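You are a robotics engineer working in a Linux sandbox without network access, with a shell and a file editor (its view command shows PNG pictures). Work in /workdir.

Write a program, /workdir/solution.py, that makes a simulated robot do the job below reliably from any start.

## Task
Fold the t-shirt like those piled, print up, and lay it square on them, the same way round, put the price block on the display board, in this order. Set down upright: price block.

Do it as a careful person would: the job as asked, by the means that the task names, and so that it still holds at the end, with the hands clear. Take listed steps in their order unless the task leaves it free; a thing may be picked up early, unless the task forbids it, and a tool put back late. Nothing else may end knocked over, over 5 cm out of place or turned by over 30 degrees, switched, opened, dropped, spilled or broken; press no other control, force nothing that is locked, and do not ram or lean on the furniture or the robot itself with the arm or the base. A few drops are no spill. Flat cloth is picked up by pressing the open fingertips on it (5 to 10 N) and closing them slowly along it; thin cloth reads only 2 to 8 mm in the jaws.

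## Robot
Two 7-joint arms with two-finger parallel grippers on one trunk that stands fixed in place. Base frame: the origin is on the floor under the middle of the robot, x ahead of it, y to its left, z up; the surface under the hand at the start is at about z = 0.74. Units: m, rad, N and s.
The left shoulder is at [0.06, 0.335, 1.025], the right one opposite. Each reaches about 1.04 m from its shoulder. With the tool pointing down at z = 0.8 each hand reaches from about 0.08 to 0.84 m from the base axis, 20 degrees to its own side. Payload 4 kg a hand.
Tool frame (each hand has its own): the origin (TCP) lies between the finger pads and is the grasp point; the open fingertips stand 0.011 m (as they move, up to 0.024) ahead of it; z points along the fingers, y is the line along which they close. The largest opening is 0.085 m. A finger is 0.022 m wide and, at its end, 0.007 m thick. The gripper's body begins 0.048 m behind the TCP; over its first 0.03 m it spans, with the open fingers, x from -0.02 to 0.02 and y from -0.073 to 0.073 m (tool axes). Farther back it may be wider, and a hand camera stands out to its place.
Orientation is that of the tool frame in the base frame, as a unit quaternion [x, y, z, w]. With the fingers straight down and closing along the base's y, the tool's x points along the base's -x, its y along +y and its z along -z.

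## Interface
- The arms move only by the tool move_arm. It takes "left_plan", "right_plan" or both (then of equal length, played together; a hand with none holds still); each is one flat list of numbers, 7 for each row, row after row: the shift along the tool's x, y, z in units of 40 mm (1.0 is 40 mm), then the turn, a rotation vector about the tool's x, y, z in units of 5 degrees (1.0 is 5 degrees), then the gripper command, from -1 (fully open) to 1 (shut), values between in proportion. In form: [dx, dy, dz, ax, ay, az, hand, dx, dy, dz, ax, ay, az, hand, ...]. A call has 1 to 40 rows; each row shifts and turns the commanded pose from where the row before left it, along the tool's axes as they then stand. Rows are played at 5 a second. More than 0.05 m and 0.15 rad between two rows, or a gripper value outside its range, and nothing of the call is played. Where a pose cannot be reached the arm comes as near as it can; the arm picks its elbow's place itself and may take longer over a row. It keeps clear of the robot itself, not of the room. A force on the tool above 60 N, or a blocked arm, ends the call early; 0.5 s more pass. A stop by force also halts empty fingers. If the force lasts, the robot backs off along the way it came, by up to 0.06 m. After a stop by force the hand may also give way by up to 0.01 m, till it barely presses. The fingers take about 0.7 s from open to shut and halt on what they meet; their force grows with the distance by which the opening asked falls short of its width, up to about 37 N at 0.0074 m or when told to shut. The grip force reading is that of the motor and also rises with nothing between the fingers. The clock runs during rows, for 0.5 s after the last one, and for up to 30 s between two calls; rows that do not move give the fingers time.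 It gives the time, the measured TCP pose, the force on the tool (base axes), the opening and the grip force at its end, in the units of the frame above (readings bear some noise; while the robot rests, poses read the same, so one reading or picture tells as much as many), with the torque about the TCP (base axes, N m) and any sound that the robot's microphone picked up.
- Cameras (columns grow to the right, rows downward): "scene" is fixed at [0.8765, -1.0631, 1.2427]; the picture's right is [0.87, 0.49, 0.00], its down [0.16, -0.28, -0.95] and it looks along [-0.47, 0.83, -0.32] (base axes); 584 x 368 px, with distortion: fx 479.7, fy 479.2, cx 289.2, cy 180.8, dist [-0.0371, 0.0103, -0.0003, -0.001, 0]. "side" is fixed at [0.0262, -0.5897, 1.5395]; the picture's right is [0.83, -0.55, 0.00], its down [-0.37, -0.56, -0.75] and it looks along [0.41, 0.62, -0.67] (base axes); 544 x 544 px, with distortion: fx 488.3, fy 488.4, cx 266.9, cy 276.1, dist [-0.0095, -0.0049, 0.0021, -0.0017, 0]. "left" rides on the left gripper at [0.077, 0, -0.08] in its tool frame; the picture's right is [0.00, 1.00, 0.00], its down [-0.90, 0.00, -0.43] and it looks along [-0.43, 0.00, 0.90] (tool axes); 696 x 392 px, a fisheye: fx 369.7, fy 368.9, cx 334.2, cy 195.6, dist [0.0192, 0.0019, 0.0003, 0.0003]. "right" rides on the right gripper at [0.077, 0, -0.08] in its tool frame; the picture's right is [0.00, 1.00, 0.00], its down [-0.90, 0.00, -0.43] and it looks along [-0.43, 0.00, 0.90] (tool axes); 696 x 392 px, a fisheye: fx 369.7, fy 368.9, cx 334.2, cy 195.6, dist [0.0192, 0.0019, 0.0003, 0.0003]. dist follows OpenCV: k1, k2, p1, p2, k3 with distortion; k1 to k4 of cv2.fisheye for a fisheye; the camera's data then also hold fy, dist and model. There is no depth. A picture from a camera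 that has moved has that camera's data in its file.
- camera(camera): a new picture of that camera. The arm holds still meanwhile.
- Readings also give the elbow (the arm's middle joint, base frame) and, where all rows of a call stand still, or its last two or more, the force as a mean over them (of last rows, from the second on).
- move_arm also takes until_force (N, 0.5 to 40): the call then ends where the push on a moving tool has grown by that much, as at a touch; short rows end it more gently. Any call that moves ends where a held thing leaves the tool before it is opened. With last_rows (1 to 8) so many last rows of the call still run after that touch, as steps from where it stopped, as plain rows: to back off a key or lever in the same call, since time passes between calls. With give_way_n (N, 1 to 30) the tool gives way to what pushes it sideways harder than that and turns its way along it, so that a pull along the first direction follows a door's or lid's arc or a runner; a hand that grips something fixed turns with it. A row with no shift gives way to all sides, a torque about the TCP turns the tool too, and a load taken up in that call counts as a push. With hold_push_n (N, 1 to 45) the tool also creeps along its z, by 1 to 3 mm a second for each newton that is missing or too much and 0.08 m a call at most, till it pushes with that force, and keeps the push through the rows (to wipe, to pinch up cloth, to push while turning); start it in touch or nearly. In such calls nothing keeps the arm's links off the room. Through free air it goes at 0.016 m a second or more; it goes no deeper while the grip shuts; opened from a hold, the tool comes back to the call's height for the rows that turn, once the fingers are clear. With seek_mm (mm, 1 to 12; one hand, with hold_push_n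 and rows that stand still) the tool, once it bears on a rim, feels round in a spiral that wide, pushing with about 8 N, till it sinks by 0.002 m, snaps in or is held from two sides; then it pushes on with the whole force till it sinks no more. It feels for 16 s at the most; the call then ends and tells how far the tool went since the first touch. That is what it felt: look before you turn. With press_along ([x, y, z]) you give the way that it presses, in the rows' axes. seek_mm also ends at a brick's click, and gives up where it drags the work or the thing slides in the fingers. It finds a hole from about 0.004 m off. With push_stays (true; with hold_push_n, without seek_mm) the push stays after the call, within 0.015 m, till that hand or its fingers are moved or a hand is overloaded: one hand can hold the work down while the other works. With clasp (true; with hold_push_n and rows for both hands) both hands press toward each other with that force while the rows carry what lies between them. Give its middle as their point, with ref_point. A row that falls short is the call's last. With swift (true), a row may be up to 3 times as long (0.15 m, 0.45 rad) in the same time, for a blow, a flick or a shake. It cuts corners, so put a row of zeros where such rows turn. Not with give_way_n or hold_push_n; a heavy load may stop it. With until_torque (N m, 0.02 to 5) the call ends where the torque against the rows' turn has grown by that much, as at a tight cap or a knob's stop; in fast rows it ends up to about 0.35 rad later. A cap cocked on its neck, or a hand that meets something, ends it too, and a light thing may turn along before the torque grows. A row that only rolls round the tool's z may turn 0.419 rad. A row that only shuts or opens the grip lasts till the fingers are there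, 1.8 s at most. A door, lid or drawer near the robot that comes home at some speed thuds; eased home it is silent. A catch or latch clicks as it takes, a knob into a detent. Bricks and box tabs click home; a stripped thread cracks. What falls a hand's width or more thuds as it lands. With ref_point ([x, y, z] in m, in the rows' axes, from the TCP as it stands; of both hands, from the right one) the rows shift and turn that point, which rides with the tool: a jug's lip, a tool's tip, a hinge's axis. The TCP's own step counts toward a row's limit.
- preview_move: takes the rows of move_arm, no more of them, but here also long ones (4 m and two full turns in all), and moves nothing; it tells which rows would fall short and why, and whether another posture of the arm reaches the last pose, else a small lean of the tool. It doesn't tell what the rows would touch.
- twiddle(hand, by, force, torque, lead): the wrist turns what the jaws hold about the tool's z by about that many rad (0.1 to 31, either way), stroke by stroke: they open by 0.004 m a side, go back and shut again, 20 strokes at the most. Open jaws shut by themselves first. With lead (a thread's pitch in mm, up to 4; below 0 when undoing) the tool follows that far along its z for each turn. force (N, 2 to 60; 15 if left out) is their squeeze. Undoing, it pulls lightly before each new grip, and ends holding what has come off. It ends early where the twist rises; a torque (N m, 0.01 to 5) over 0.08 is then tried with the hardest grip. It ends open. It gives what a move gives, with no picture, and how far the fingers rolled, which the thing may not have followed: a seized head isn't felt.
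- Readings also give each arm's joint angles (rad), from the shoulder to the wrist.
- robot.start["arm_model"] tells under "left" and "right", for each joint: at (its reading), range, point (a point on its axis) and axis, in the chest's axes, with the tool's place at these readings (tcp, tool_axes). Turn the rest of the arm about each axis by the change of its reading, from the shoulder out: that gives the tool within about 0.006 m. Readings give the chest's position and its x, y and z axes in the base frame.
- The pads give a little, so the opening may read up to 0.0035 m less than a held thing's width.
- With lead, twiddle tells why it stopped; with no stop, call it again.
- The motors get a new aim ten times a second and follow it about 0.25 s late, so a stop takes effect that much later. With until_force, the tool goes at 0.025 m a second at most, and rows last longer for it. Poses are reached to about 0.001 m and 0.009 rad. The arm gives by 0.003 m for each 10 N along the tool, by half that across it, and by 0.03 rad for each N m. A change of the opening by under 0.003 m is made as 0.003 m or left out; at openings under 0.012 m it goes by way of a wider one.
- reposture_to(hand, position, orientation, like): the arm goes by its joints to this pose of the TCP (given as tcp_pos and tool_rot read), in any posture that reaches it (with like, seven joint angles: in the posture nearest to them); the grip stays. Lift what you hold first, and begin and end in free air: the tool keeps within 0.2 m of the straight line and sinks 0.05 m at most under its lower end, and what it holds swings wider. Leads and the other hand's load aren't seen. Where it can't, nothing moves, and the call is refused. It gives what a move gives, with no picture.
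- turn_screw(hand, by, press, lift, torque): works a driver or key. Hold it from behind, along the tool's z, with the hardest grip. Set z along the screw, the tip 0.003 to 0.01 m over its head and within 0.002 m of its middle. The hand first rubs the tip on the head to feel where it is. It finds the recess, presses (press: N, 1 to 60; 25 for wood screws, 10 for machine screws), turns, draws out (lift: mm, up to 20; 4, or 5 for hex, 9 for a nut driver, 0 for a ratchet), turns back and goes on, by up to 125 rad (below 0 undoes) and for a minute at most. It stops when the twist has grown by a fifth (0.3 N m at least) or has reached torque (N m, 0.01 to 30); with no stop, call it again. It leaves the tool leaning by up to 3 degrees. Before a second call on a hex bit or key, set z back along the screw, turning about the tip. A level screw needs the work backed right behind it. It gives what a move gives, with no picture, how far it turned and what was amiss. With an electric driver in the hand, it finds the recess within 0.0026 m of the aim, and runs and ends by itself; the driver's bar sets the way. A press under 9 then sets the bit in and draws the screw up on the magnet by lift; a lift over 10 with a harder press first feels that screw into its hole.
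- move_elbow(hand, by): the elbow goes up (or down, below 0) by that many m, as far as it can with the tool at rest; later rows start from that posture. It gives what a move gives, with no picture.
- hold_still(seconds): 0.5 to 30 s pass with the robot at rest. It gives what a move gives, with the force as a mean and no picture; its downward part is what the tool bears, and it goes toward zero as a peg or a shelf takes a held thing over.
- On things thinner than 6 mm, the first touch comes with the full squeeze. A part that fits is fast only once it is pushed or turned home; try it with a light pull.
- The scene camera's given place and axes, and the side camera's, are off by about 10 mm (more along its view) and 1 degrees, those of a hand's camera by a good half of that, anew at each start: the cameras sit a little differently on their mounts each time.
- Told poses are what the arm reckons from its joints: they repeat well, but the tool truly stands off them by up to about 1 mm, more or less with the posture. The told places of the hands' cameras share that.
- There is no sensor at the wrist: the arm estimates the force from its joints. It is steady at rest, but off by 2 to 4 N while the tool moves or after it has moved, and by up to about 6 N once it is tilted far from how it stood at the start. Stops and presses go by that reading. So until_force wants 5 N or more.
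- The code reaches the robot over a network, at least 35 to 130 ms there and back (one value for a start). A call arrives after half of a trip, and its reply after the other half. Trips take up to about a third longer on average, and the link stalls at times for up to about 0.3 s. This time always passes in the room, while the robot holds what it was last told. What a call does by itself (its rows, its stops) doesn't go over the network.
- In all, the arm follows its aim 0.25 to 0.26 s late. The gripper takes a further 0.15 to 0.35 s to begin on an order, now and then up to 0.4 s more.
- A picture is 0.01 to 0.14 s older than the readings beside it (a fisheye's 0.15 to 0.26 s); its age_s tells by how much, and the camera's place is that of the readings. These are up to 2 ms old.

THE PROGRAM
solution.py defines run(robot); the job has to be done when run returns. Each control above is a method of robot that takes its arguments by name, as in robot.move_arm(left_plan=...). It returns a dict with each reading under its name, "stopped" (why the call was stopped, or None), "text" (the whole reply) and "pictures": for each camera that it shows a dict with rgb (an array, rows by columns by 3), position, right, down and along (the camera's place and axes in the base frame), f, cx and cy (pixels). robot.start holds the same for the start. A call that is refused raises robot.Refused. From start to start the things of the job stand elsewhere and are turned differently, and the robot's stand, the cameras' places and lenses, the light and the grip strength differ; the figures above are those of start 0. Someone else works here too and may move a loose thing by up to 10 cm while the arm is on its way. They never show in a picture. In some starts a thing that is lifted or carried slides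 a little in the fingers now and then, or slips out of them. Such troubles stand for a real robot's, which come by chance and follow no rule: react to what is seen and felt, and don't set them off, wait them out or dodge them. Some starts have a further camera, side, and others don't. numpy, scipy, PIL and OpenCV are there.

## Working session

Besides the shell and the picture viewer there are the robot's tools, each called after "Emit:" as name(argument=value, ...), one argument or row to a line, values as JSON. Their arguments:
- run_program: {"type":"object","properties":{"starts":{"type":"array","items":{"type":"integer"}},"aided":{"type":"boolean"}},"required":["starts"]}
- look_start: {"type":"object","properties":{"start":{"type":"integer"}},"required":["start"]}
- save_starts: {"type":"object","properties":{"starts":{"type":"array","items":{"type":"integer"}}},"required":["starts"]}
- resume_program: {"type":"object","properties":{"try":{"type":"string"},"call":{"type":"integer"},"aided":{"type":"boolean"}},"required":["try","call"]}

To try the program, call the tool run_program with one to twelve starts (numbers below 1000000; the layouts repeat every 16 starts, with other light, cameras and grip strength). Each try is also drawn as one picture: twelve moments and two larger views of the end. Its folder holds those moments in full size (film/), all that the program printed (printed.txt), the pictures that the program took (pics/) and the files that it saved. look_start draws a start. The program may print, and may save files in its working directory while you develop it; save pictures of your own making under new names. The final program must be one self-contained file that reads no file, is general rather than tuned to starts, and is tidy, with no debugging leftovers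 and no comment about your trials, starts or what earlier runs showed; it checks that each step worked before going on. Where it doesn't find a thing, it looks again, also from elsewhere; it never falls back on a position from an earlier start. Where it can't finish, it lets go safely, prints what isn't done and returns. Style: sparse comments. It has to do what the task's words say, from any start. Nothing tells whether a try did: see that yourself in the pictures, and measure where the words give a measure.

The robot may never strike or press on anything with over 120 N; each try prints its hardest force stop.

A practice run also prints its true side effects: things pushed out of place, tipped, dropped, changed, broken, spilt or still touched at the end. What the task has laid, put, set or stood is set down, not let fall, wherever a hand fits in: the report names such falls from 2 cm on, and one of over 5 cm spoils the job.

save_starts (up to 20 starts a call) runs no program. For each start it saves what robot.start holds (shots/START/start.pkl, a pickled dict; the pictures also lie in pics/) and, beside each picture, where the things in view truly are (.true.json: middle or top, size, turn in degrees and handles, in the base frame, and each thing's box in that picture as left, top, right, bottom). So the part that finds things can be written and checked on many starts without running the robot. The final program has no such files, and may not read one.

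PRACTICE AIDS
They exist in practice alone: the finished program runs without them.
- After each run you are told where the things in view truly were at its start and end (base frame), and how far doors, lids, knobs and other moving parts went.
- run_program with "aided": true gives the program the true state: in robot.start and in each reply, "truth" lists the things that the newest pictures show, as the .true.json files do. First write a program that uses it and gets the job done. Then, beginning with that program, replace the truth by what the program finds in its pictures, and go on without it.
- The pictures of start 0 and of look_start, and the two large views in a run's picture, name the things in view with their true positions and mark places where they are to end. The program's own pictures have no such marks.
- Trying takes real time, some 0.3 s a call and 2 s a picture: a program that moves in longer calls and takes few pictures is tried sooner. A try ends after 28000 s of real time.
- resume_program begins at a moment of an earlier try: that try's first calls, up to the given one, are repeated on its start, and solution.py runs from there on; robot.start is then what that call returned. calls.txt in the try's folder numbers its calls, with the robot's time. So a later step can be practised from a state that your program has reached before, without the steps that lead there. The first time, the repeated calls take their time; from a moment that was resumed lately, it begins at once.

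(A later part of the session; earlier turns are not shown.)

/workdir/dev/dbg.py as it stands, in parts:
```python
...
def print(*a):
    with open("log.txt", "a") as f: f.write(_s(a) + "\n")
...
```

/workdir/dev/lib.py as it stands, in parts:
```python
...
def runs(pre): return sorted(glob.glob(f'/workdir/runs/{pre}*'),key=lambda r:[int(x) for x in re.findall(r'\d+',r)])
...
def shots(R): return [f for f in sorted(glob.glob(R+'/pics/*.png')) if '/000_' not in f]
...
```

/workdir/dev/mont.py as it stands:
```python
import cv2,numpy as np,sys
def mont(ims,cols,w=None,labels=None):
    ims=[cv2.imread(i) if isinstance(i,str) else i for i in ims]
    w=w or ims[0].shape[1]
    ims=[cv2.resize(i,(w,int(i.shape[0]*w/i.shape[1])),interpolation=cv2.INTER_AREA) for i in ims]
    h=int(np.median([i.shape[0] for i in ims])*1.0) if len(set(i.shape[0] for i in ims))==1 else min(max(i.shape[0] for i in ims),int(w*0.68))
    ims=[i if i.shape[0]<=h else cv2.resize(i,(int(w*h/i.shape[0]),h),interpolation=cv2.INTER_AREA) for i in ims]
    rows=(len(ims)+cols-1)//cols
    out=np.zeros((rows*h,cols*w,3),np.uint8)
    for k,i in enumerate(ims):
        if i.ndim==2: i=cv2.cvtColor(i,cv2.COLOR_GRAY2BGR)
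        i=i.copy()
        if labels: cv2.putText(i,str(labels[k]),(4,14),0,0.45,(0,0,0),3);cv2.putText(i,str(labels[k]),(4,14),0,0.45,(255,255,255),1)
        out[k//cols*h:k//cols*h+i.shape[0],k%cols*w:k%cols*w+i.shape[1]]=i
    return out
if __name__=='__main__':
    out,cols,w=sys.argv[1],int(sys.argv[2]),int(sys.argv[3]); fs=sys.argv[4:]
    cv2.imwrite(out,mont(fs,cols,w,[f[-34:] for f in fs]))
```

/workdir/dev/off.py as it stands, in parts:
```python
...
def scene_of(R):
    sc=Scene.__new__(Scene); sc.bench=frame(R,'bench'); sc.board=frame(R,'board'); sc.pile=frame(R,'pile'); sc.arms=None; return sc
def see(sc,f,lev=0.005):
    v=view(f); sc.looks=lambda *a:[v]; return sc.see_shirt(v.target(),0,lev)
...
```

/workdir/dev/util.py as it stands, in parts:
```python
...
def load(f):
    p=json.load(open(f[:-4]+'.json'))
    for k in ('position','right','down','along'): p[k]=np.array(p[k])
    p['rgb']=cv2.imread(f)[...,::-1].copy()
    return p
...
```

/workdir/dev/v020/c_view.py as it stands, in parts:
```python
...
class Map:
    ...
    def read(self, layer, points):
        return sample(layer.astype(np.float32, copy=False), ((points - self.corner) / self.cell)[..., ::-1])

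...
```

```bash
cd /workdir && cat src/c_view.py src/d_shapes.py src/e_scene.py
```

```text
# ---------------------------------------------------------------- pictures

def finger_outline():
    """Points on the open pads' outline as a hand camera sees it, in the tool frame."""
    corners = np.array([[10.5, 43.8, 8.3], [10.5, 41.3, 8.3], [-8.2, 41.3, 8.3], [-8.2, 41.3, -20]]) / 1000
    line = np.concatenate([np.linspace(a, b, 7)[1:-1] for a, b in zip(corners, corners[1:])])
    return np.concatenate([line, line * [1, -1, 1]])


def sample(image, uv):
    return map_coordinates(image, [uv[..., 1], uv[..., 0]], order=1, mode="nearest")


def signed_distance(mask):
    mask = mask.astype(np.uint8)
    outside, inside = (cv2.distanceTransform(m, cv2.DIST_L2, 5) for m in (1 - mask, mask))
    return cv2.GaussianBlur(outside - inside + mask - 0.5, (0, 0), 0.8)


class View:
    """A hand camera's picture. mount: the camera's shift and turn on its mount, in its own axes."""

    def __init__(self, pic, mount=None):
        self.pic = pic
        self.rgb = np.asarray(pic["rgb"], np.uint8)
        self.remount(np.zeros(6) if mount is None else mount)

    def remount(self, mount):
        told = np.array([self.pic[k] for k in ("right", "down", "along")], float).T
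        self.origin = np.array(self.pic["position"], float) + told @ mount[:3]
        self.axes = told @ Rot.from_rotvec(mount[3:]).as_matrix()

    def project(self, points):
        d = (np.asarray(points, float) - self.origin) @ self.axes
        r = np.hypot(d[..., 0], d[..., 1]) + 1e-9
        t = np.arctan2(r, d[..., 2])
        scale = t * np.polyval([*self.pic["dist"][::-1], 1], t * t) / r
        return np.stack([self.pic["cx"] + self.pic["f"] * d[..., 0] * scale,
                         self.pic["cy"] + self.pic["fy"] * d[..., 1] * scale], -1)

    def target(self):
        """The place on the table in the middle of the picture."""
        return self.origin[:2] + self.axes[:2, 2] * (TABLE - self.origin[2]) / self.axes[2, 2]

    def find_mount(self, tcp, tool):
        """The mounting error that puts the open fingers where the picture shows them."""
        value = cv2.GaussianBlur(self.rgb.max(2).astype(np.float32), (0, 0), 0.7)
        dark = value < np.maximum(0.6 * cv2.dilate(value, np.ones((7, 7))), 0.45 * np.median(value))
        _, labels = cv2.connectedComponents(cv2.morphologyEx(dark.astype(np.uint8), cv2.MORPH_OPEN, np.ones((5, 5))))
        distance = signed_distance(np.isin(labels, labels[-1][labels[-1] > 0]))
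        points = tcp + finger_outline() @ tool.T
        spread = np.array([0.003, 0.003, 0.008, 0.006, 0.006, 0.006])

        def misfit(x):
            self.remount(x * spread)
            return np.concatenate([sample(distance, self.project(points)), x])

        fits = [least_squares(misfit, [x, y, 0, 0, 0, 0], loss="soft_l1", diff_step=1e-3)
                for x in (-1.5, 0.01, 1.5) for y in (-1, 1)]
        return min(fits, key=lambda f: f.cost).x * spread

    def colours(self):
        """The picture with the table made grey, at brightness 1."""
        rgb = self.rgb.astype(np.float32)
        flat = rgb[::3, ::3].reshape(-1, 3)
        grey = flat[(flat.min(1) > 0.68 * flat.max(1)) & (flat.max(1) > 60)]
        return rgb / (np.median(grey, 0) if len(grey) > 200 else np.float32(128))


class Map:
    """A picture laid out on the level plane at a height over the table. Rows run along x, columns along y."""

    def __init__(self, view, middle, reach, height, cell=0.0015):
        self.view, self.cell, self.height = view, cell, height
        self.corner = np.asarray(middle, float) - reach
        steps = np.arange(0, 2 * reach, cell)
        self.xy = self.corner + np.stack(np.meshgrid(steps, steps, indexing="ij"), -1)
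        uv = view.project(np.dstack([self.xy, np.full(self.xy.shape[:2], TABLE + height)])).astype(np.float32)
        self.rgb = cv2.remap(view.colours(), uv[..., 0], uv[..., 1], cv2.INTER_LINEAR)
        r, g, b = cv2.split(cv2.GaussianBlur(self.rgb, (0, 0), 0.001 / cell) + 0.01)
        self.warmth = 1 - b / np.minimum(r, 1.25 * g)
        self.red = np.minimum(r - g, r - 2 * g + b) > 0.06 + 0.16 * r
        self.print = self.tidy((b > 1.35 * r) & (b > 0.5))
        self.cloth = self.tidy((self.warmth > 0.36) & (r > 0.15) & (g > 0.5 * r))
        self.hidden = self.grow(self.tidy((np.maximum(r, b) < 0.4) & ~self.cloth, 0.008), 0.008)

    def disc(self, size):
        n = 2 * int(round(size / self.cell / 2)) + 1
        return cv2.getStructuringElement(cv2.MORPH_ELLIPSE, (n, n))

    def tidy(self, mask, size=0.003):
        return cv2.morphologyEx(mask.astype(np.uint8), cv2.MORPH_OPEN, self.disc(size)) > 0

    def grow(self, mask, by):
        return cv2.dilate(mask.astype(np.uint8), self.disc(2 * by)) > 0

    def read(self, layer, points):
        return sample(layer.astype(np.float32, copy=False), ((points - self.corner) / self.cell)[..., ::-1])

    def seams(self):
        """How much darker than its surroundings the cloth is."""
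        light = self.rgb[..., 0] + self.rgb[..., 1] + 0.01
        fine, coarse = (cv2.GaussianBlur(light, (0, 0), s / self.cell) for s in (0.001, 0.004))
        dark = np.clip(1 - fine / coarse, 0, 0.12) * self.cloth * ~self.hidden
        return cv2.GaussianBlur(dark, (0, 0), 0.002 / self.cell)

    def search(self, layer, model, angles, middle, radius):
        """The frame near the middle in which the model's points read most from the layer, and what they read."""
        layer = layer.astype(np.float32)
        allowed = np.linalg.norm(self.xy - middle, axis=2) < radius
        half = int(np.linalg.norm(model, axis=1).max() / self.cell) + 2
        found = []
        for angle in angles:
            kernel = np.zeros((2 * half + 1, 2 * half + 1), np.float32)
            np.add.at(kernel, tuple(np.round(model @ axes(angle) / self.cell).astype(int).T + half), 1)
            score = cv2.filter2D(layer, -1, kernel, borderType=cv2.BORDER_CONSTANT) * allowed
            found.append((score.max(), angle, *self.xy.reshape(-1, 2)[score.argmax()]))
        _, angle, *origin = max(found)

        def frame(d):
            return Frame(origin + d[:2] * 0.002, angle + d[2])

        best = minimize(lambda d: -self.read(layer, frame(d).world(model)).mean(), np.zeros(3), method="Nelder-Mead",
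                        bounds=[(-5, 5)] * 3, options={"initial_simplex": np.eye(4, 3), "xatol": 0.1})
        return frame(best.x), -best.fun

    def patches(self, mask, least):
        """The mask's patches of at least that area, largest first."""
        contours = cv2.findContours(mask.astype(np.uint8), cv2.RETR_EXTERNAL, cv2.CHAIN_APPROX_NONE)[0]
        contours = sorted(contours, key=cv2.contourArea, reverse=True)
        return [Patch(self, c) for c in contours if cv2.contourArea(c) * self.cell ** 2 > least]


class Patch:
    def __init__(self, chart, contour):
        self.map = chart
        self.mask = cv2.drawContours(np.zeros(chart.xy.shape[:2], np.uint8), [contour], 0, 1, -1) > 0
        self.outline = chart.corner + contour[:, 0, ::-1] * chart.cell
        self.area = self.mask.sum() * chart.cell ** 2
        self.middle = chart.xy[self.mask].mean(0)
        self.distance = signed_distance(self.mask) * chart.cell
        self.unseen = float(np.mean(chart.read(chart.hidden, self.outline)))

    def beyond(self, points):
        """How far points lie outside of the patch."""
        return self.map.read(self.distance, points)

    def corners(self):
        """The outline's square corners: the tip and the directions of the two edges that leave it."""
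        n = int(0.02 / self.map.cell)
        line = self.outline
        before, after = np.roll(line, n, 0) - line, np.roll(line, -n, 0) - line
        sharp = (before * after).sum(1) / (np.linalg.norm(before, axis=1) * np.linalg.norm(after, axis=1) + 1e-9)
        sharp[self.beyond(line + (before + after) / 2) > 0] = -1
        found = []
        while sharp.max() > -0.42:
            i = sharp.argmax()
            sharp[np.arange(i - n, i + n + 1) % len(line)] = -1
            edges = [line[(i + way * n) % len(line)] - line[(i + way * (n // 4)) % len(line)] for way in (-1, 1)]
            found.append((line[i], *map(azim, edges)))
        return found

    def match(self, model, guess, turns=range(-24, 25, 4)):
        """The frame that lays the model's points on the outline, and the share of them that then lie on it."""
        near = np.where(self.map.hidden, 0.5, 1 / (1 + (self.distance / 0.005) ** 2))
        frame, _ = self.map.search(near, model, guess.angle + np.array(turns), guess.origin, 0.08)
        return frame, float(np.mean(abs(self.beyond(frame.world(model))) < 0.008))


class Frame:
    """A place and a direction on the table. Its own points are (along, to the left)."""

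    def __init__(self, origin, angle):
        self.origin, self.angle = np.array(origin, float), float(angle)
        self.ahead, self.left = axes(angle)

    def world(self, points):
        return self.origin + np.asarray(points, float) @ axes(self.angle)

    def own(self, points):
        return (np.asarray(points, float) - self.origin) @ axes(self.angle).T


def both_sides(*lines, spacing=0.006):
    """Points along the lines and along their mirror images."""
    points = np.concatenate([np.linspace(a, b, int(norm(np.subtract(b, a)) / spacing) + 2)[:-1]
                             for line in lines for a, b in zip(line, line[1:])])
    return np.concatenate([points, points * [1, -1]])


def farthest(points, direction):
    reach = points @ direction
    return points[reach > reach.max() - 0.002].mean(0)


# ---------------------------------------------------------------- the things
# The shirt's cut, from the back of the neck: (toward the hem, to the side).
LENGTH, HALF_BODY = 0.42, 0.158
NECK, ARMHOLE = (-0.002, 0.063), (0.033, 0.138)
BODY = both_sides([(-0.002, 0), (-0.008, 0.05), NECK, ARMHOLE], [(0.2, HALF_BODY), (LENGTH, HALF_BODY), (LENGTH, 0)])
HEM = both_sides([(-0.14, HALF_BODY), (0, HALF_BODY), (0, 0)])
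COLLAR = both_sides([(0.06 * np.cos(t), 0.062 * np.sin(t)) for t in np.linspace(0, np.pi / 2, 12)])

BOARD_SIZE, BOARD_TOP = np.array([0.34, 0.23]), 0.012
PILE_SIZE, PILE_TOP = np.array([0.229, 0.189]), 0.053
PILE = both_sides([(-0.11, 0), (-0.11, 0.075), (-0.1, 0.083), (0.085, 0.09), (0.1, 0.06), (0.095, 0)])
BLOCK = np.array([0.03, 0.056, 0.036])


def rectangle(size):
    a, b = np.array(size) / 2
    return both_sides([(-a, 0), (-a, b), (a, b), (a, 0)])


def fit_box(patch, size):
    """The frame of the box whose top lies in the map's plane and that shows as the patch, and the misfit."""
    eye = patch.map.view.origin
    over = eye[2] - TABLE - patch.map.height
    ways = np.array([unit(a) for a in range(0, 360, 10)]).T
    seen = (patch.outline @ ways).max(0)
    corners = size[:2] / 2 * np.array([[1, 1], [1, -1], [-1, 1], [-1, -1]])

    def misfit(x):
        top = Frame(x[:2], np.degrees(x[2])).world(corners)
        foot = eye[:2] + (top - eye[:2]) * over / (over + size[2])
        least, most = (top @ ways).max(0), (np.concatenate([top, foot]) @ ways).max(0)
        return 900 * (np.clip(seen, least, most) - seen) + 100 * (most - seen)

    best = min((least_squares(misfit, [*patch.middle, turn]) for turn in (-1, -0.3, 0.3, 1)), key=lambda f: f.cost)
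    return Frame(best.x[:2], wrap(np.degrees(best.x[2]), 90)), float(np.sqrt(np.mean(best.fun ** 2))) / 1000


# ---------------------------------------------------------------- looking round

def looking_down(xy, height):
    """The pose that has the camera straight over the place."""
    return pose(np.array(xy) - [0.031, 0], height - 0.115, (25, 0), 0, OPEN)


class Scene:
    """Where things are. The bench is the free stretch of table beside the board, where the shirt is folded."""

    def __init__(self, robot, arms):
        self.robot, self.arms = robot, arms
        self.mount = {h: View(robot.start["pictures"][h]).find_mount(*arms.tcp(h)) for h in HANDS}
        self.bench = Frame([0.4, 0], 0)
        self.board = self.pile = None

    def view(self, hand):
        return View(self.robot.camera(camera=hand)["pictures"][hand], self.mount[hand])

    def parked(self, hand):
        return pose(self.bench.origin + [0.12, SIDE[hand] * 0.46], 0.22, (0, -10 * SIDE[hand]), 0, 0.035)

    def look(self, hand, xy, height):
        self.arms.hurry({hand: [looking_down(xy, height)] * 2, OTHER[hand]: [self.parked(OTHER[hand])]})
        self.arms.untwist()
        view = self.view(hand)
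        self.arms.raise_elbows()
        return view

    def looks(self, hand, xy, height):
        """Pictures from straight over a place and then, as long as more are asked for, from round it."""
        yield self.look(hand, xy, height)
        for aside in ([0, 0.15], [0, -0.15], [-0.12, 0]):
            yield self.look(hand, xy + aside, 0.52)

    def overviews(self):
        """The pictures from the start and then, as long as more are asked for, others from along the table."""
        yield [View(self.robot.start["pictures"][h], self.mount[h]) for h in HANDS]
        for y in (0.3, 0.05, 0.55):
            yield [self.look(h, [0.52, SIDE[h] * y], 0.52) for h in HANDS]

    def survey(self):
        """Finds the pile, chooses the bench and tells where the loose shirt lies."""
        piles, heaps = [], []
        for views in self.overviews():
            for view in views:
                chart = Map(view, view.target(), 0.4, 0.03, 0.003)
                for patch in chart.patches(chart.cloth & (chart.warmth > 0.52), 0.008):
                    rim = (patch.distance > 0.009) & (patch.distance < 0.03) & ~chart.hidden
                    on_wood = np.mean(chart.warmth[rim] > 0.2) > 0.2
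                    (piles if on_wood else heaps).append(patch)
            if piles and heaps:
                break
        else:
            raise Trouble("the t-shirt or its pile is not to be seen")
        pile, heap = (max(found, key=lambda p: p.area).middle for found in (piles, heaps))
        self.bench = Frame([0.4, (pile[1] + heap[1]) / 2], 0)
        self.see_pile(pile)
        y = min(self.board.world(rectangle(BOARD_SIZE))[:, 1].min() - 0.3, max(0, heap[1] + 0.15))
        turn = np.clip(-45 * y, -8, 13)
        self.bench = Frame([max(self.board.origin[0] - 0.225, 0.39), y - 0.15 * unit(turn)[1]], turn)
        return heap

    def see_board(self, view, near):
        """Takes the board's place from the picture. False if it doesn't show it."""
        chart = Map(view, near, 0.3, BOARD_TOP)
        for patch in chart.patches(chart.tidy(chart.warmth > 0.2) & ~chart.hidden, 0.03):
            board, share = patch.match(rectangle(BOARD_SIZE), Frame(patch.middle, 0), range(-40, 41, 4))
            if share > 0.55:
                self.board = board
                return True
        return False

    def see_pile(self, near):
        for view in self.looks("left", near - [0.05, 0], 0.42):
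            if self.see_board(view, near):
                chart = Map(view, near, 0.25, PILE_TOP - 0.005)
                for patch in chart.patches(chart.tidy(chart.cloth & (chart.warmth > 0.52), 0.01), 0.02):
                    self.pile, share = patch.match(PILE, Frame(patch.middle, self.board.angle))
                    if share > 0.6:
                        return
        raise Trouble("the pile is not to be seen")

    def see_shirt(self, near, height, level=0.005):
        for view in self.looks("right", near, height):
            chart = Map(view, near, 0.45, level)
            beside = (abs(self.board.own(chart.xy)) > BOARD_SIZE / 2 + 0.012).any(-1)
            cloth = chart.cloth | chart.grow(chart.print & chart.grow(chart.cloth, 0.03), 0.005)
            for patch in chart.patches(cloth & beside & (chart.xy[..., 1] < self.board.origin[1]), 0.01):
                if patch.unseen < 0.25:
                    return patch
        raise Trouble("the t-shirt is not to be seen")
```

```bash
cd /workdir && cat src/g_block.py dev/dbg.py dev/var.py dev/build.sh dev/tab.py dev/fin.py dev/ev.sh; sed -n '/def lay_on_pile/,/def run/p' dev/v017/f_fold.py
```

```text
# ---------------------------------------------------------------- the price block

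class Pricing:
    def __init__(self, scene):
        self.scene, self.arms = scene, scene.arms
        board = scene.board
        free = (-BOARD_SIZE[0] / 2, board.own(scene.pile.origin)[0] - PILE_SIZE[0] / 2 - 0.015)
        self.goal = Frame(board.world([np.mean(free), 0]), board.angle)

    def on_board(self, xy):
        return (abs(self.scene.board.own(xy)) < BOARD_SIZE / 2).all()

    def spot(self, view, near, reach):
        """The block's frame and whether it stands upright; None if the picture doesn't show it."""
        chart = Map(view, near, reach, BLOCK[2], 0.002)
        for rough in chart.patches(chart.red, 0.0008):
            close = Map(view, rough.middle, 0.08, BLOCK[2] + BOARD_TOP * self.on_board(rough.middle), 0.001)
            for patch in close.patches(close.red, 0.0008):
                block, misfit = fit_box(patch, BLOCK)
                if misfit < 0.006:
                    return block, misfit < fit_box(patch, BLOCK[::-1])[1] + 0.0003
        return None

    def find(self):
        near = self.scene.board.world([-0.08, 0.06])
        for view in self.scene.looks("left", near, 0.38):
            found = self.scene.see_board(view, near) and self.spot(view, near, 0.4)
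            if found:
                return found
        raise Trouble("the price block is not to be seen")

    def move(self, block):
        a, goal = self.arms, self.goal
        squeezed, lean = BLOCK[1] - 0.012, 0

        def hand_at(frame, z, opening, tilt=None):
            return pose(frame.origin, z + 0.007, (lean if tilt is None else tilt) * frame.ahead, frame.angle, opening)

        def check_grip():
            if abs(a.width("left") - BLOCK[1]) > 0.006:
                raise Trouble("the price block is not in the fingers")

        for _ in range(5):
            lean = min((8, 4, 0, -4, -8, 16, 24),
                       key=lambda t: max(0, *(max(strain("left", hand_at(f, 0, BLOCK[1], t))) for f in (block, goal))))
            floor = BOARD_TOP * self.on_board(block.origin)
            clear = alter(a.at["left"], z=max(a.at["left"][2], 0.13))
            a.go({"left": [clear, hand_at(block, 0.12, OPEN)] + [hand_at(block, floor + 0.045, OPEN)] * 2})
            found = self.spot(self.scene.view("left"), block.origin, 0.2)
            if not found:
                raise Trouble("the price block has been moved")
            before, block = block, found[0]
            if norm(before.origin - block.origin) < 0.012:
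                break
        a.go({"left": [hand_at(block, floor + z, 0.075) for z in (0.045, 0)] + [hand_at(block, floor, squeezed)] * 4}, 0.02)
        check_grip()
        along, across = goal.own(block.origin)
        aside = np.sign(across) * max(abs(across), 0.18)
        round_pile = [[along, aside], [-0.004, aside]] if along > 0.015 else []
        way = [block, *(Frame(goal.world(p), goal.angle) for p in round_pile), goal]
        a.go({"left": [hand_at(f, 0.04, squeezed) for f in way]}, 0.025)
        self.scene.view("left")
        check_grip()
        a.feel("left", hand_at(goal, BOARD_TOP - 0.004, squeezed), 6)
        log(a, "block")

    def let_go(self):
        s = alter(self.arms.at["left"], opening=0.078)
        self.arms.go({"left": [s, s, s, alter(s, up=0.04), alter(s, z=max(s[2] + 0.04, 0.17))]}, 0.03)

    def run(self):
        for tries_left in range(5, -1, -1):
            block, upright = self.find()
            if self.on_board(block.world(rectangle(BLOCK[:2]))) and abs(self.goal.own(block.origin)[0]) < 0.025:
                if not upright:
                    raise Trouble("the price block has fallen over")
                return
            if tries_left:
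                with suppress(Trouble):
                    self.move(block)
                self.let_go()
        raise Trouble("the price block would not stay in the fingers")


def run(robot):
    scene = Scene(robot, Arms(robot))
    Folding(scene).run()
    Pricing(scene).run()


import time as _time, traceback as _tb
_T0 = _time.time()
TRUTH = {}; _SEEN = set(); _N = [0]
def start_id(robot):
    return min(IDS, key=lambda s: np.linalg.norm(np.array(IDS[s]) - robot.start["left_tcp_pos"]))
def _s(x):
    if isinstance(x, (np.ndarray, float)): return str(np.round(x, 3).tolist())
    if isinstance(x, Frame): return f"{_s(x.origin)} {x.angle:.1f}"
    if isinstance(x, (tuple, list)): return " ".join(_s(v) for v in x)
    if isinstance(x, (str, int, bool, np.bool_, dict)): return str(x)
    return ""
def print(*a):
    with open("log.txt", "a") as f: f.write(_s(a) + "\n")
def log(arms, tag):
    s = arms.reading
    print(f"{tag} t={s['t']:.0f} real={_time.time()-_T0:.0f}", *[f"| {h[0]} at={np.round(arms.at[h][:3],3).tolist()} w={arms.width(h)*1000:.1f} F={s[h+'_ft_force']} o={np.round(arms.at[h][3:6]).astype(int).tolist()}" for h in HANDS if arms.at[h][6] < 0.02 or tag == "block"])
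def _wrap(owner, name, after=None, args=False):
    f = owner[name] if isinstance(owner, dict) else getattr(owner, name, None)
    if f is None: return
    def g(*a, **k):
        if args: print(">" + name, "#%d" % _N[0], a)
        try: r = f(*a, **k)
        except Trouble as e:
            print("Trouble in", name, str(e)); raise
        if after: after(a, r)
        elif r is not None: print(name, r, "#%d" % _N[0])
        return r
    if isinstance(owner, dict): owner[name] = g
    else: setattr(owner, name, g)
_wrap(Scene, "see_pile", lambda a, r: print("board", a[0].board, "pile", a[0].pile))
_wrap(Scene, "survey", lambda a, r: print("bench", a[0].bench))
_wrap(Patch, "match")
for _n in ("flat_frame", "strip_frame"): _wrap(globals(), _n)
for _n in ("pinch", "carry"): _wrap(Folding, _n, lambda a, r, n=_n: log(a[0].arms, n))
for _c in (Folding, Pricing):
    for _n in list(vars(_c)):
        if _n[0] != "_" and _n not in ("pinch", "carry", "see", "approach", "let_go", "on_board", "hand_at", "check_grip"): _wrap(_c, _n, args=_n.startswith(("lay", "turn", "fold", "move", "shake", "put", "stand")))
_wrap(Arms, "go", lambda a, r: None)
class Spy:
    def __init__(self, robot):
        self._r = robot; self.start = robot.start; self.Refused = robot.Refused; self._note(robot.start)
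    def _note(self, r):
        for t in r.get("truth", []):
            if "centre" in t: TRUTH[t["name"]] = t
    def __getattr__(self, name):
        def call(**kw):
            _N[0] += 1
            r = getattr(self._r, name)(**kw)
            self._note(r)
            if name == "camera":
                t = TRUTH.get("yellow t-shirt")
                print("   pic", _N[0], kw["camera"], *(["truth", str(t["own_corners"]), str(t["neck"]), t["lies_open"], t["top_z"]] if t else []))
            elif name != "preview_move":
                extra = [l for l in r["text"].split("\n") if l and not l.startswith(("t:", "left_", "right_", "chest", "left joints", "right joints", "stops so far"))]
                extra = [l for l in extra if not (l.startswith("hardest") and l in _SEEN)]; _SEEN.update(extra)
                if extra: print("   !!", _N[0], extra, str(r["left_joint angles"]), str(r["right_joint angles"]))
            return r
        return call
_run = run
def run(robot):
    try:
        _run(Spy(robot))
        print("END real", int(_time.time() - _T0))
    except Exception:
        print(_tb.format_exc())

_run0 = run
def run(robot):
    global P
    k = start_id(robot)
    P = dict(pin=k % 3, d=(0.036, 0.044)[k % 2], hx=(0.036, 0.044)[k % 2], o=(0.025, 0.04)[k // 4 % 2], rz=(0.016, 0.026)[k // 2 % 2], cx=0.083, to=0.036, half=0.092, sx=0.38)
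    print(P)
    _run0(robot)
#!/bin/bash
cd /workdir; cat src/*.py dev/idtab.py dev/var.py dev/dbg.py > solution.py
exec(open('/workdir/dev/off.py').read())
ims=[]
for R in runs(sys.argv[1]):
  try:
    E=events(R); sc=scene_of(R); p=sc.pile
    e=[e for e in E if e[0]=='>fold_in_half'][-1]; b=frames(e[2])[0]; st=see(sc,e[1]['right'],0.008)
    e=[e for e in E if e[0] in('>lay_on_pile','>lay_as_loop')][-1]; sh=see(sc,e[1]['right'],0.012); b=at_neck(sh,b); s1=b.own(sh.outline); T1=truth_of(e[1]['right'])
    Sc=[f for f in shots(R) if 'scene' in f]
    if Sc: ims.append(label(crop(Sc[-1],[*p.origin,0.8],0.19,480,300),R[-2:]))
    out=[R.split('start')[1],'hemW',mm(sum(side_reach(st,b,s,0.38,0.41) for s in(1,-1))),'L',[mm(s1[abs(s1[:,1]-y)<0.01,0].max()) for y in(0.055,-0.055)],'W',[mm(sum(side_reach(sh,b,s,x-0.02,x+0.02) for s in(1,-1))) for x in(0.06,0.18)]]
    if T1:
        T2=truth_of(final_pic(R))[0]
        out+=['hem',mm(b.own(T1[0][:2,:2])),'->',mm(p.own(T2[:2,:2])),mm(T2[:2,2]-0.793),'neck',mm(p.own(T2[4,:2])),'top',mm(T1[1]-0.74),[mm(truth_of(f)[1]-0.793) for f in Sc[-1:]]]
        i=[j for j,e in enumerate(E) if e[0] in('>lay_on_pile','>lay_as_loop')][-1]
        out+=['w',re.findall(r'w=(\S+)',E[i+1][2])]
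        c=[e for e in E[i:] if e[0]=='see_collar']
        if len(c)>1: out+=['held',mm(p.own(truth_of(c[0][1]['left'])[0][4,:2]))]
    if 0: out+=['blk',[re.search(r'at=\[.*?, .*?, (.*?)\]',e[2]).group(1) for e in E if e[0]=='block'][-1:]]
    print(*out)
  except Exception as x: print(R,repr(x))
if ims: cv2.imwrite('/tmp/m2.jpg',grid(ims,4))
exec(open('/workdir/dev/off.py').read())
ims=[]; n=int(sys.argv[2]) if len(sys.argv)>2 else 4
for R in runs(sys.argv[1]):
    k=R.split('start')[1]
    if len(sys.argv)>3 and k not in sys.argv[3:]: continue
    f=final_pic(R)
    if not f: continue
    p=frame(R,'pile')
    im=upright(f,p,0,0.28,0.3,0.07,0.0009,[p.world(rectangle(PILE_SIZE))[::2]])
    Sc=[f for f in shots(R) if 'scene' in f]
    if Sc: im=np.vstack([im,crop(Sc[-1],[*p.origin,0.8],0.16,im.shape[1],190)])
    ims.append(label(im,k))
cv2.imwrite('/tmp/m3.jpg',grid(ims,n))
#!/bin/bash
# ev.sh run [pattern]
cd /workdir; date
for R in $(ls -d runs/$1_* | sort -V); do echo "== ${R#*_}"; grep -E "^(${2:-xxx}|.*Error|.*Refused|   !!)" $R/log.txt | grep -v "changed by as much" | sed -E 's/ hand out of reach, approached as far as the arm can//; s/\(1 is at the shoulder\)//; s/row [0-9]+ \(//; s/\(the readings.*one//' | cut -c1-${3:-120}; done
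    def lay_on_pile(self, shirt, body):
        """Hangs the packet from its fold and lays it, collar first, toward the robot, which turns it print up."""
        a, pile = self.arms, self.scene.pile
        body = at_neck(shirt, body)
        outline = body.own(shirt.outline)
        fold = outline[outline[:, 0] > outline[:, 0].max() - 0.05]
        spots = {}
        for h, side in SIDE.items():
            across = side * ((side * fold[:, 1]).max() - 0.02)
            edge = fold[abs(fold[:, 1] - across) < 0.01, 0].max()
            spots[h] = level_pose(h, body.world([edge - 0.015, across]), 0, body.angle, 0.045, -side * 25 * body.left, -80 * side)
        self.approach(spots)
        self.pinch(spots, shirt.middle)
        grip = {h: body.own(a.at[h][:2]) for h in HANDS}
        hang, middle = (grip["left"] + grip["right"]) / 2
        goal = Frame(pile.world([0.008 - hang / 2, middle / 2]), pile.angle)

        def lifted(along, z):
            return {h: facing(body, h, [along, grip[h][1]], z + grip[h][0] - hang) for h in HANDS}

        def stop(along, z, forward=20):
            steep = min(z / hang, 1)
            return {h: facing(goal, h, [along - (x - hang) * np.sqrt(1 - steep ** 2), y - middle],
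                              PILE_TOP + z + (x - hang) * steep, forward) for h, (x, y) in grip.items()}

        self.carry({h: alter(a.at[h], z=0.07, by=-0.02 * body.ahead) for h in HANDS},
                   lifted(0.12, 0.17), lifted(0.06, 0.24), lifted(0.06, 0.3))
        for last in (False, False, True):
            a.raise_elbows()
            self.carry(stop(hang + 0.05, hang + 0.05), *[stop(hang + 0.05, hang + 0.03)] * 6)
            self.carry(stop(hang + 0.028, hang - 0.005), stop(hang - 0.047, hang - 0.04), stop(0.07, 0.115),
                       stop(0.012, 0.045, 10), step=0.03)
            off = np.mean([self.see_collar(self.scene.view(h))[0][1] for h in HANDS])
            if last or abs(off) < 0.008:
                break
            self.carry(stop(0.07, 0.115), stop(hang - 0.047, hang - 0.02), stop(hang, hang + 0.05))
            goal = Frame(goal.origin, goal.angle - np.degrees(0.8 * off / hang))
        self.carry(stop(0, 0.012, 35), step=0.03)
        self.let_go({h: -P["wipe"][0] * pile.ahead for h in HANDS}, 0.035, P["wipe"][1])
        a.go({h: [alter(a.at[h], z=0.22, by=[0.05, 0.04 * side], lean=(0, -20 * side))] for h, side in SIDE.items()})

    def run(self):
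```

```bash
cd /workdir && python3 dev/fin.py 020 4 && cp /tmp/m3.jpg /tmp/f020.jpg && cat dev/off.py dev/lib.py dev/stages.py
```

```text
exec(open('/workdir/dev/stages.py').read().split('if __name__')[0])
for f in ('e_scene','f_fold','g_block'): exec(open(f'/workdir/src/{f}.py').read())
mm=lambda x:np.round(np.array(x)*1000).astype(int).tolist()
def scene_of(R):
    sc=Scene.__new__(Scene); sc.bench=frame(R,'bench'); sc.board=frame(R,'board'); sc.pile=frame(R,'pile'); sc.arms=None; return sc
def see(sc,f,lev=0.005):
    v=view(f); sc.looks=lambda *a:[v]; return sc.see_shirt(v.target(),0,lev)
def truth_of(f):
    R=os.path.dirname(os.path.dirname(f)); l=[l for l in open(R+'/log.txt') if l.startswith('   pic')][shots(R).index(f)]
    m=re.search(r'(\[\[.*\]\]) (\[.*\]) (\S+) (\S+)',l)
    return (np.array(eval(m.group(1))+[eval(m.group(2))]),float(m.group(4))) if m else None
import sys,json,pickle,glob,re,os
sys.path.insert(0,'/workdir/dev')
from mont import mont
for _f in ('a_head','b_arm','c_view','d_shapes'): exec(open(f'/workdir/src/{_f}.py').read())
def loadpic(f):
    p=json.load(open(f[:-4]+'.json')); p['rgb']=cv2.imread(f)[...,::-1].copy(); return p
_M={}
def view(f):
    d=os.path.dirname(f); h='left' if 'left' in f else 'right'
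    if (d,h) not in _M:
        cf=f'{d}/mount_{h}.npy'
        if not os.path.exists(cf):
            p=loadpic(f'{d}/000_{h}.png'); A=np.array([p[k] for k in ('right','down','along')]).T
            R=A@np.array([[0,1,0],[-0.9028,0,-0.4301],[-0.4301,0,0.9028]])
            np.save(cf,View(p).find_mount(np.array(p['position'])-R@[0.077,0,-0.08],R))
        _M[d,h]=np.load(cf)
    return View(loadpic(f),_M[d,h])
def draw(m,pts=(),label='',cols=((0,0,255),(255,0,0),(0,255,0),(255,0,255))):
    im=np.ascontiguousarray(np.clip(m.rgb[...,::-1]*150,0,255).astype(np.uint8))
    for P,c in zip(pts,cols):
        for p in np.atleast_2d(P): cv2.circle(im,tuple(int(round(a)) for a in ((p-m.corner)/m.cell)[::-1]),1 if len(np.atleast_2d(P))>8 else 3,c,-1)
    im=np.ascontiguousarray(im[::-1,::-1]); cv2.putText(im,label,(2,12),0,0.42,(255,255,255),1); return im
def runs(pre): return sorted(glob.glob(f'/workdir/runs/{pre}*'),key=lambda r:[int(x) for x in re.findall(r'\d+',r)])
def truths(R):
    return [np.array(eval(re.search(r'\[\[.*\]\]',l).group(0))) for l in open(R+'/log.txt') if 'truth' in l]
def shots(R): return [f for f in sorted(glob.glob(R+'/pics/*.png')) if '/000_' not in f]
def crop(f,c,half,W=400,H=300):
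    p=loadpic(f); A=np.array([p[k] for k in('right','down','along')]); d=A@(np.array(c)-p['position'])
    u,v=p['cx']+p['f']*d[0]/d[2],p['cy']+p['f']*d[1]/d[2]; k=W/2/(p['f']*half/d[2])
    return cv2.warpAffine(cv2.imread(f),np.array([[k,0,W/2-u*k],[0,k,H/2-v*k]]),(W,H),flags=cv2.INTER_CUBIC)
def truths5(R):
    out=[]
    for l in open(R+'/log.txt'):
        if 'truth' in l:
            m=re.search(r'(\[\[.*\]\]) (\[.*\]) (\S+) (\S+)',l); out.append((np.array(eval(m.group(1))+[eval(m.group(2))]),float(m.group(4))))
    return out
def frame(R,tag):
    m=re.findall(r'(?<![_>])'+tag+r' (\[.*?\]) (\S+)',open(R+'/log.txt').read())[-1]; return Frame(eval(m[0]),float(m[1]))
exec(open('/workdir/dev/lib.py').read())
def upright(f,F,c,W,H,level,cell,pts=()):
    m=Map(view(f),F.world([c,0]),max(W,H)/2+0.05,level,cell); im=draw(m,pts); n=im.shape[0]
    im=cv2.warpAffine(im,cv2.getRotationMatrix2D((n/2,n/2),-F.angle,1),(n,n)); w,h=int(W/cell/2),int(H/cell/2)
    return np.ascontiguousarray(im[n//2-h:n//2+h,n//2-w:n//2+w])
def events(R):
    """(step name, the newest picture of each camera before it)"""
    files=shots(R); k=0; last={}; out=[]
    for l in open(R+'/log.txt'):
        if l.startswith('   pic'):
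            if k<len(files): last=dict(last,**{l.split()[2]:files[k]})
            k+=1
        else: out.append((l.split()[0] if l.split() else '',last,l))
    return out
def frames(l): return [Frame(eval(m[0]),float(m[1])) for m in re.findall(r'(\[[^\[\]]*\]) (-?[\d.]+)',l)]
def label(im,t): cv2.putText(im,t,(2,12),0,0.45,(255,255,255),1); return im
def grid(ims,n):
    H,W=(max(i.shape[k] for i in ims) for k in(0,1)); ims=[np.pad(i,((0,H-i.shape[0]),(0,W-i.shape[1]),(0,0))) for i in ims]
    ims+=[ims[0]*0]*(-len(ims)%n); return np.vstack([np.hstack(ims[i:i+n]) for i in range(0,len(ims),n)])
def final_pic(R):
    E=events(R); c=[e[1]['left'] for e in E if e[0] in('see_collar','inspect') and json.load(open(e[1]['left'][:-4]+'.json'))['position'][2]>1.12]
    return c[-1] if c else None
if __name__=='__main__':
  cell=float(sys.argv[2]) if len(sys.argv)>2 else 0.0022
  ims=[]
  for R in runs(sys.argv[1]):
    E=events(R); row=[]
    for name,key,W in(('>fold_side','right',0.54),('>fold_side','left',0.4),('>fold_in_half','',0.27),('>lay_on_pile >lay_as_loop','',0.27)):
        e=[e for e in E if e[0] in name.split() and key in e[2]]
        if not e: break
        b=frames(e[-1][2])[0]
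        row.append(upright(e[-1][1]['right'],b,0.2,W,0.48,0.008,cell,[b.world(both_sides([(0,0),(0,0.095),(0.42,0.095),(0.42,0)],spacing=0.035))]))
    if not row: continue
    if final_pic(R):
        p=frame(R,'pile'); row.append(cv2.resize(upright(final_pic(R),p,0,0.28,0.32,0.066,cell*0.667,[p.world(rectangle(PILE_SIZE))[::3]]),(int(0.28/cell/0.667),row[0].shape[0])))
    tag=' '.join(str(v) for v in eval(open(R+'/log.txt').readline()).values()) if open(R+'/log.txt').read(1)=='{' else ''
    ims.append(label(np.hstack(row),R.split('start')[1]+': '+tag+' hems %d'%sum(e[0]=='>lay_by_hem' for e in E)+' turns %d'%sum(e[0]=='>turn_in' for e in E)))
  cv2.imwrite('/tmp/m1.jpg',grid(ims,2))
```

View /tmp/f020.jpg

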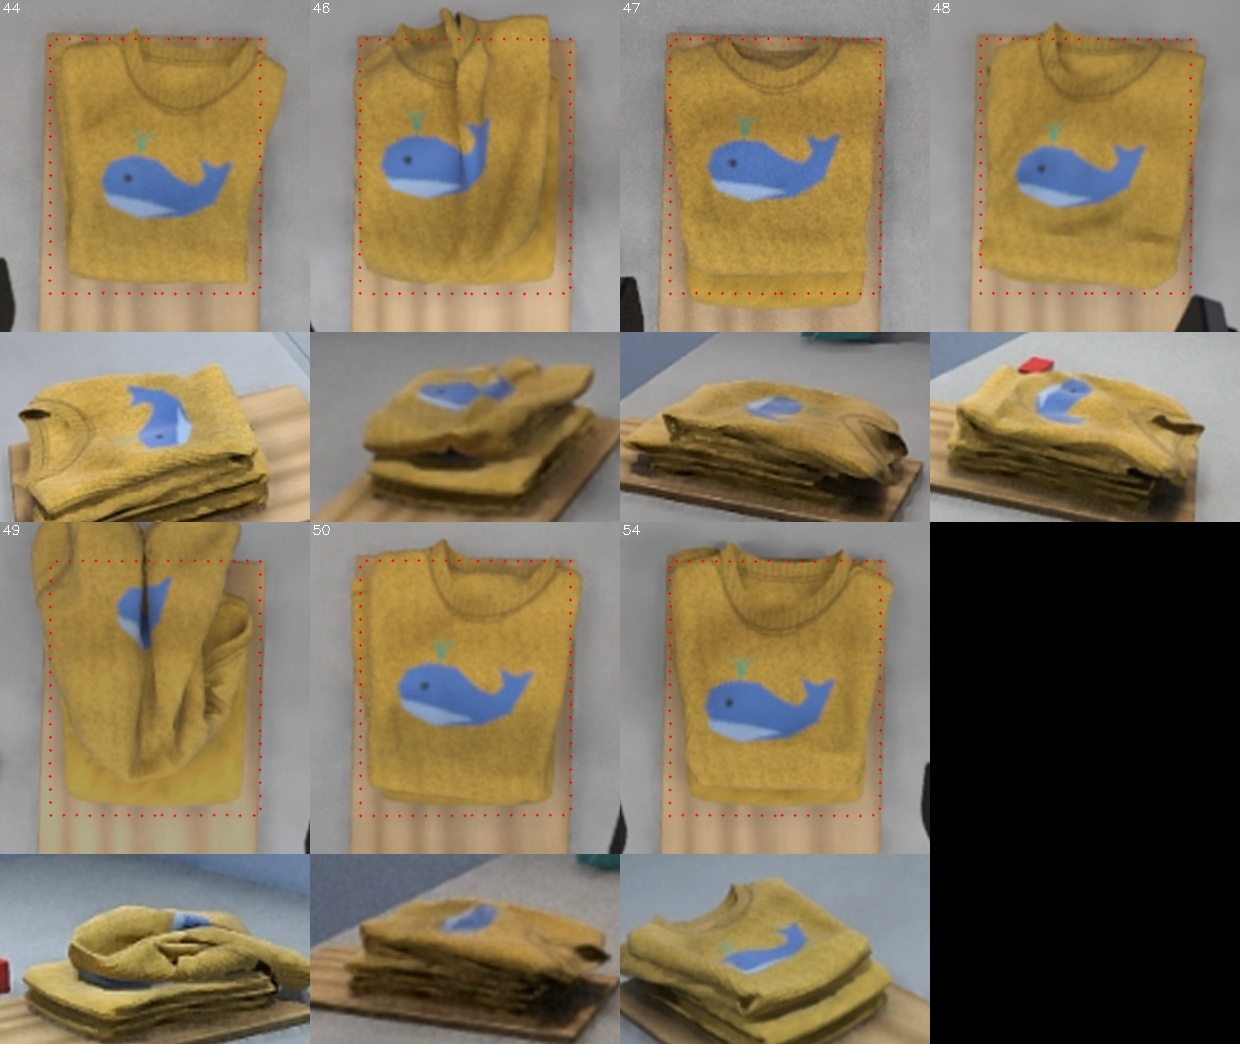

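```bash
cd /workdir && cat > /tmp/u.py <<'E'
exec(open('/workdir/dev/off.py').read())
for R in runs('021')+runs('019'):
    sc=scene_of(R); out=[]
    for f in shots(R):
        if 'right' in f:
            p=json.load(open(f[:-4]+'.json'))
            if p['position'][2]>1.05:
                try: s=see(sc,f); out.append('%.2f(%d,%d)'%(s.unseen,(p['position'][2]-.74)*100,np.degrees(np.arccos(-p['along'][2]))))
                except Trouble: out.append('x')
    print(R[-11:],np.round(sc.bench.origin,2),round(sc.bench.angle),np.round(sc.pile.origin,2),round(sc.pile.angle),*out[:6])
E
python3 /tmp/u.py
```

```text
021_start44 [ 0.41 -0.15] 6 [0.67 0.29] -2 0.00(34,0) 0.00(56,0) 0.01(56,0) 0.00(56,0) 0.00(56,0) 0.00(56,0)
021_start45 [ 0.39 -0.3 ] 12 [0.62 0.16] 6 0.00(34,0) 0.00(56,0) 0.00(56,0) 0.00(56,0) 0.00(56,0) 0.00(56,0)
021_start46 [0.39 0.2 ] -8 [0.54 0.67] -14 0.00(34,0) 0.08(57,11) 0.13(57,11) 0.13(57,11) 0.12(57,11) 0.11(57,11)
021_start47 [ 0.39 -0.14] 6 [0.52 0.3 ] -2 0.00(34,0) 0.00(56,0) 0.00(56,0) 0.00(56,0) 0.00(56,0) 0.00(56,0)
021_start48 [ 0.39 -0.24] 10 [0.54 0.25] 18 0.00(34,0) 0.00(56,0) 0.02(56,0) 0.01(56,0) 0.02(56,0) 0.00(56,0)
021_start49 [ 0.42 -0.34] 13 [0.68 0.12] 3 0.00(34,0) 0.00(56,0) 0.02(56,0) 0.01(56,0) 0.00(56,0) 0.00(56,0)
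021_start50 [ 0.39 -0.3 ] 12 [0.63 0.16] 4 0.00(34,0) 0.00(56,0) 0.02(56,0) 0.02(56,0) 0.01(56,0) 0.00(56,0)
021_start51 [ 0.39 -0.27] 11 [0.62 0.18] -6 0.00(34,0) 0.00(56,0) 0.00(56,0) 0.00(56,0) 0.00(56,0) 0.00(56,0)
021_start53 [ 0.39 -0.14] 6 [0.59 0.3 ] 4 0.00(34,0) 0.00(56,0) 0.00(56,0) 0.00(56,0) 0.00(56,0) 0.00(56,0)
021_start54 [ 0.48 -0.21] 8 [0.74 0.24] -4 0.00(34,0) 0.00(56,0) 0.02(56,0) 0.01(56,0) 0.01(56,0) 0.00(56,0)
019_start44 [ 0.41 -0.15] 6 [0.67 0.29] -2 0.00(34,0) 0.00(56,0) 0.00(56,0) 0.00(56,0) 0.00(56,0) 0.00(56,0)
019_start45 [ 0.39 -0.3 ] 12 [0.62 0.16] 6 0.00(34,0) 0.00(56,0) 0.01(56,0) 0.00(56,0) 0.00(56,0) 0.00(56,0)
019_start46 [0.39 0.2 ] -8 [0.54 0.67] -14 0.00(34,0) 0.08(57,11) 0.10(57,11) 0.11(57,11) 0.08(57,11) 0.00(57,11)
019_start47 [ 0.39 -0.14] 6 [0.52 0.3 ] -2 0.00(34,0) 0.00(56,0) 0.00(56,0) 0.00(56,0) 0.00(56,0) 0.00(56,0)
019_start48 [ 0.39 -0.24] 10 [0.54 0.25] 18 0.00(34,0) 0.00(56,0) 0.00(56,0) 0.00(56,0) 0.00(56,0) 0.00(56,0)
019_start49 [ 0.42 -0.34] 13 [0.68 0.12] 3 0.00(34,0) 0.00(56,0) 0.01(56,0) 0.00(56,0) 0.00(56,0) 0.00(56,0)
019_start50 [ 0.39 -0.3 ] 12 [0.63 0.16] 4 0.00(34,0) 0.00(56,0) 0.02(56,0) 0.00(56,0) 0.01(56,0) 0.00(56,0)
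019_start51 [ 0.39 -0.27] 11 [0.62 0.18] -5 0.00(34,0) 0.00(56,0) 0.00(56,0) 0.00(56,0) 0.00(56,0) 0.00(56,0)
019_start52 [ 0.39 -0.36] 13 [0.54 0.09] 3 0.00(34,0) 0.00(56,0) 0.00(56,0) 0.00(56,0) 0.00(56,0) 0.00(56,0)
019_start53 [ 0.39 -0.14] 6 [0.59 0.3 ] 4 0.00(34,0) 0.00(56,0) 0.00(56,0) 0.00(56,0) 0.00(56,0) 0.00(56,0)
019_start54 [ 0.48 -0.21] 8 [0.74 0.24] -4 0.00(34,0) 0.00(56,0) 0.00(56,0) 0.00(56,0) 0.00(56,0) 0.00(56,0)
019_start55 [ 0.39 -0.26] 10 [0.47 0.19] -2 0.00(34,4) 0.00(56,0) 0.00(56,0) 0.00(56,0) 0.00(56,0) 0.00(56,0)
```

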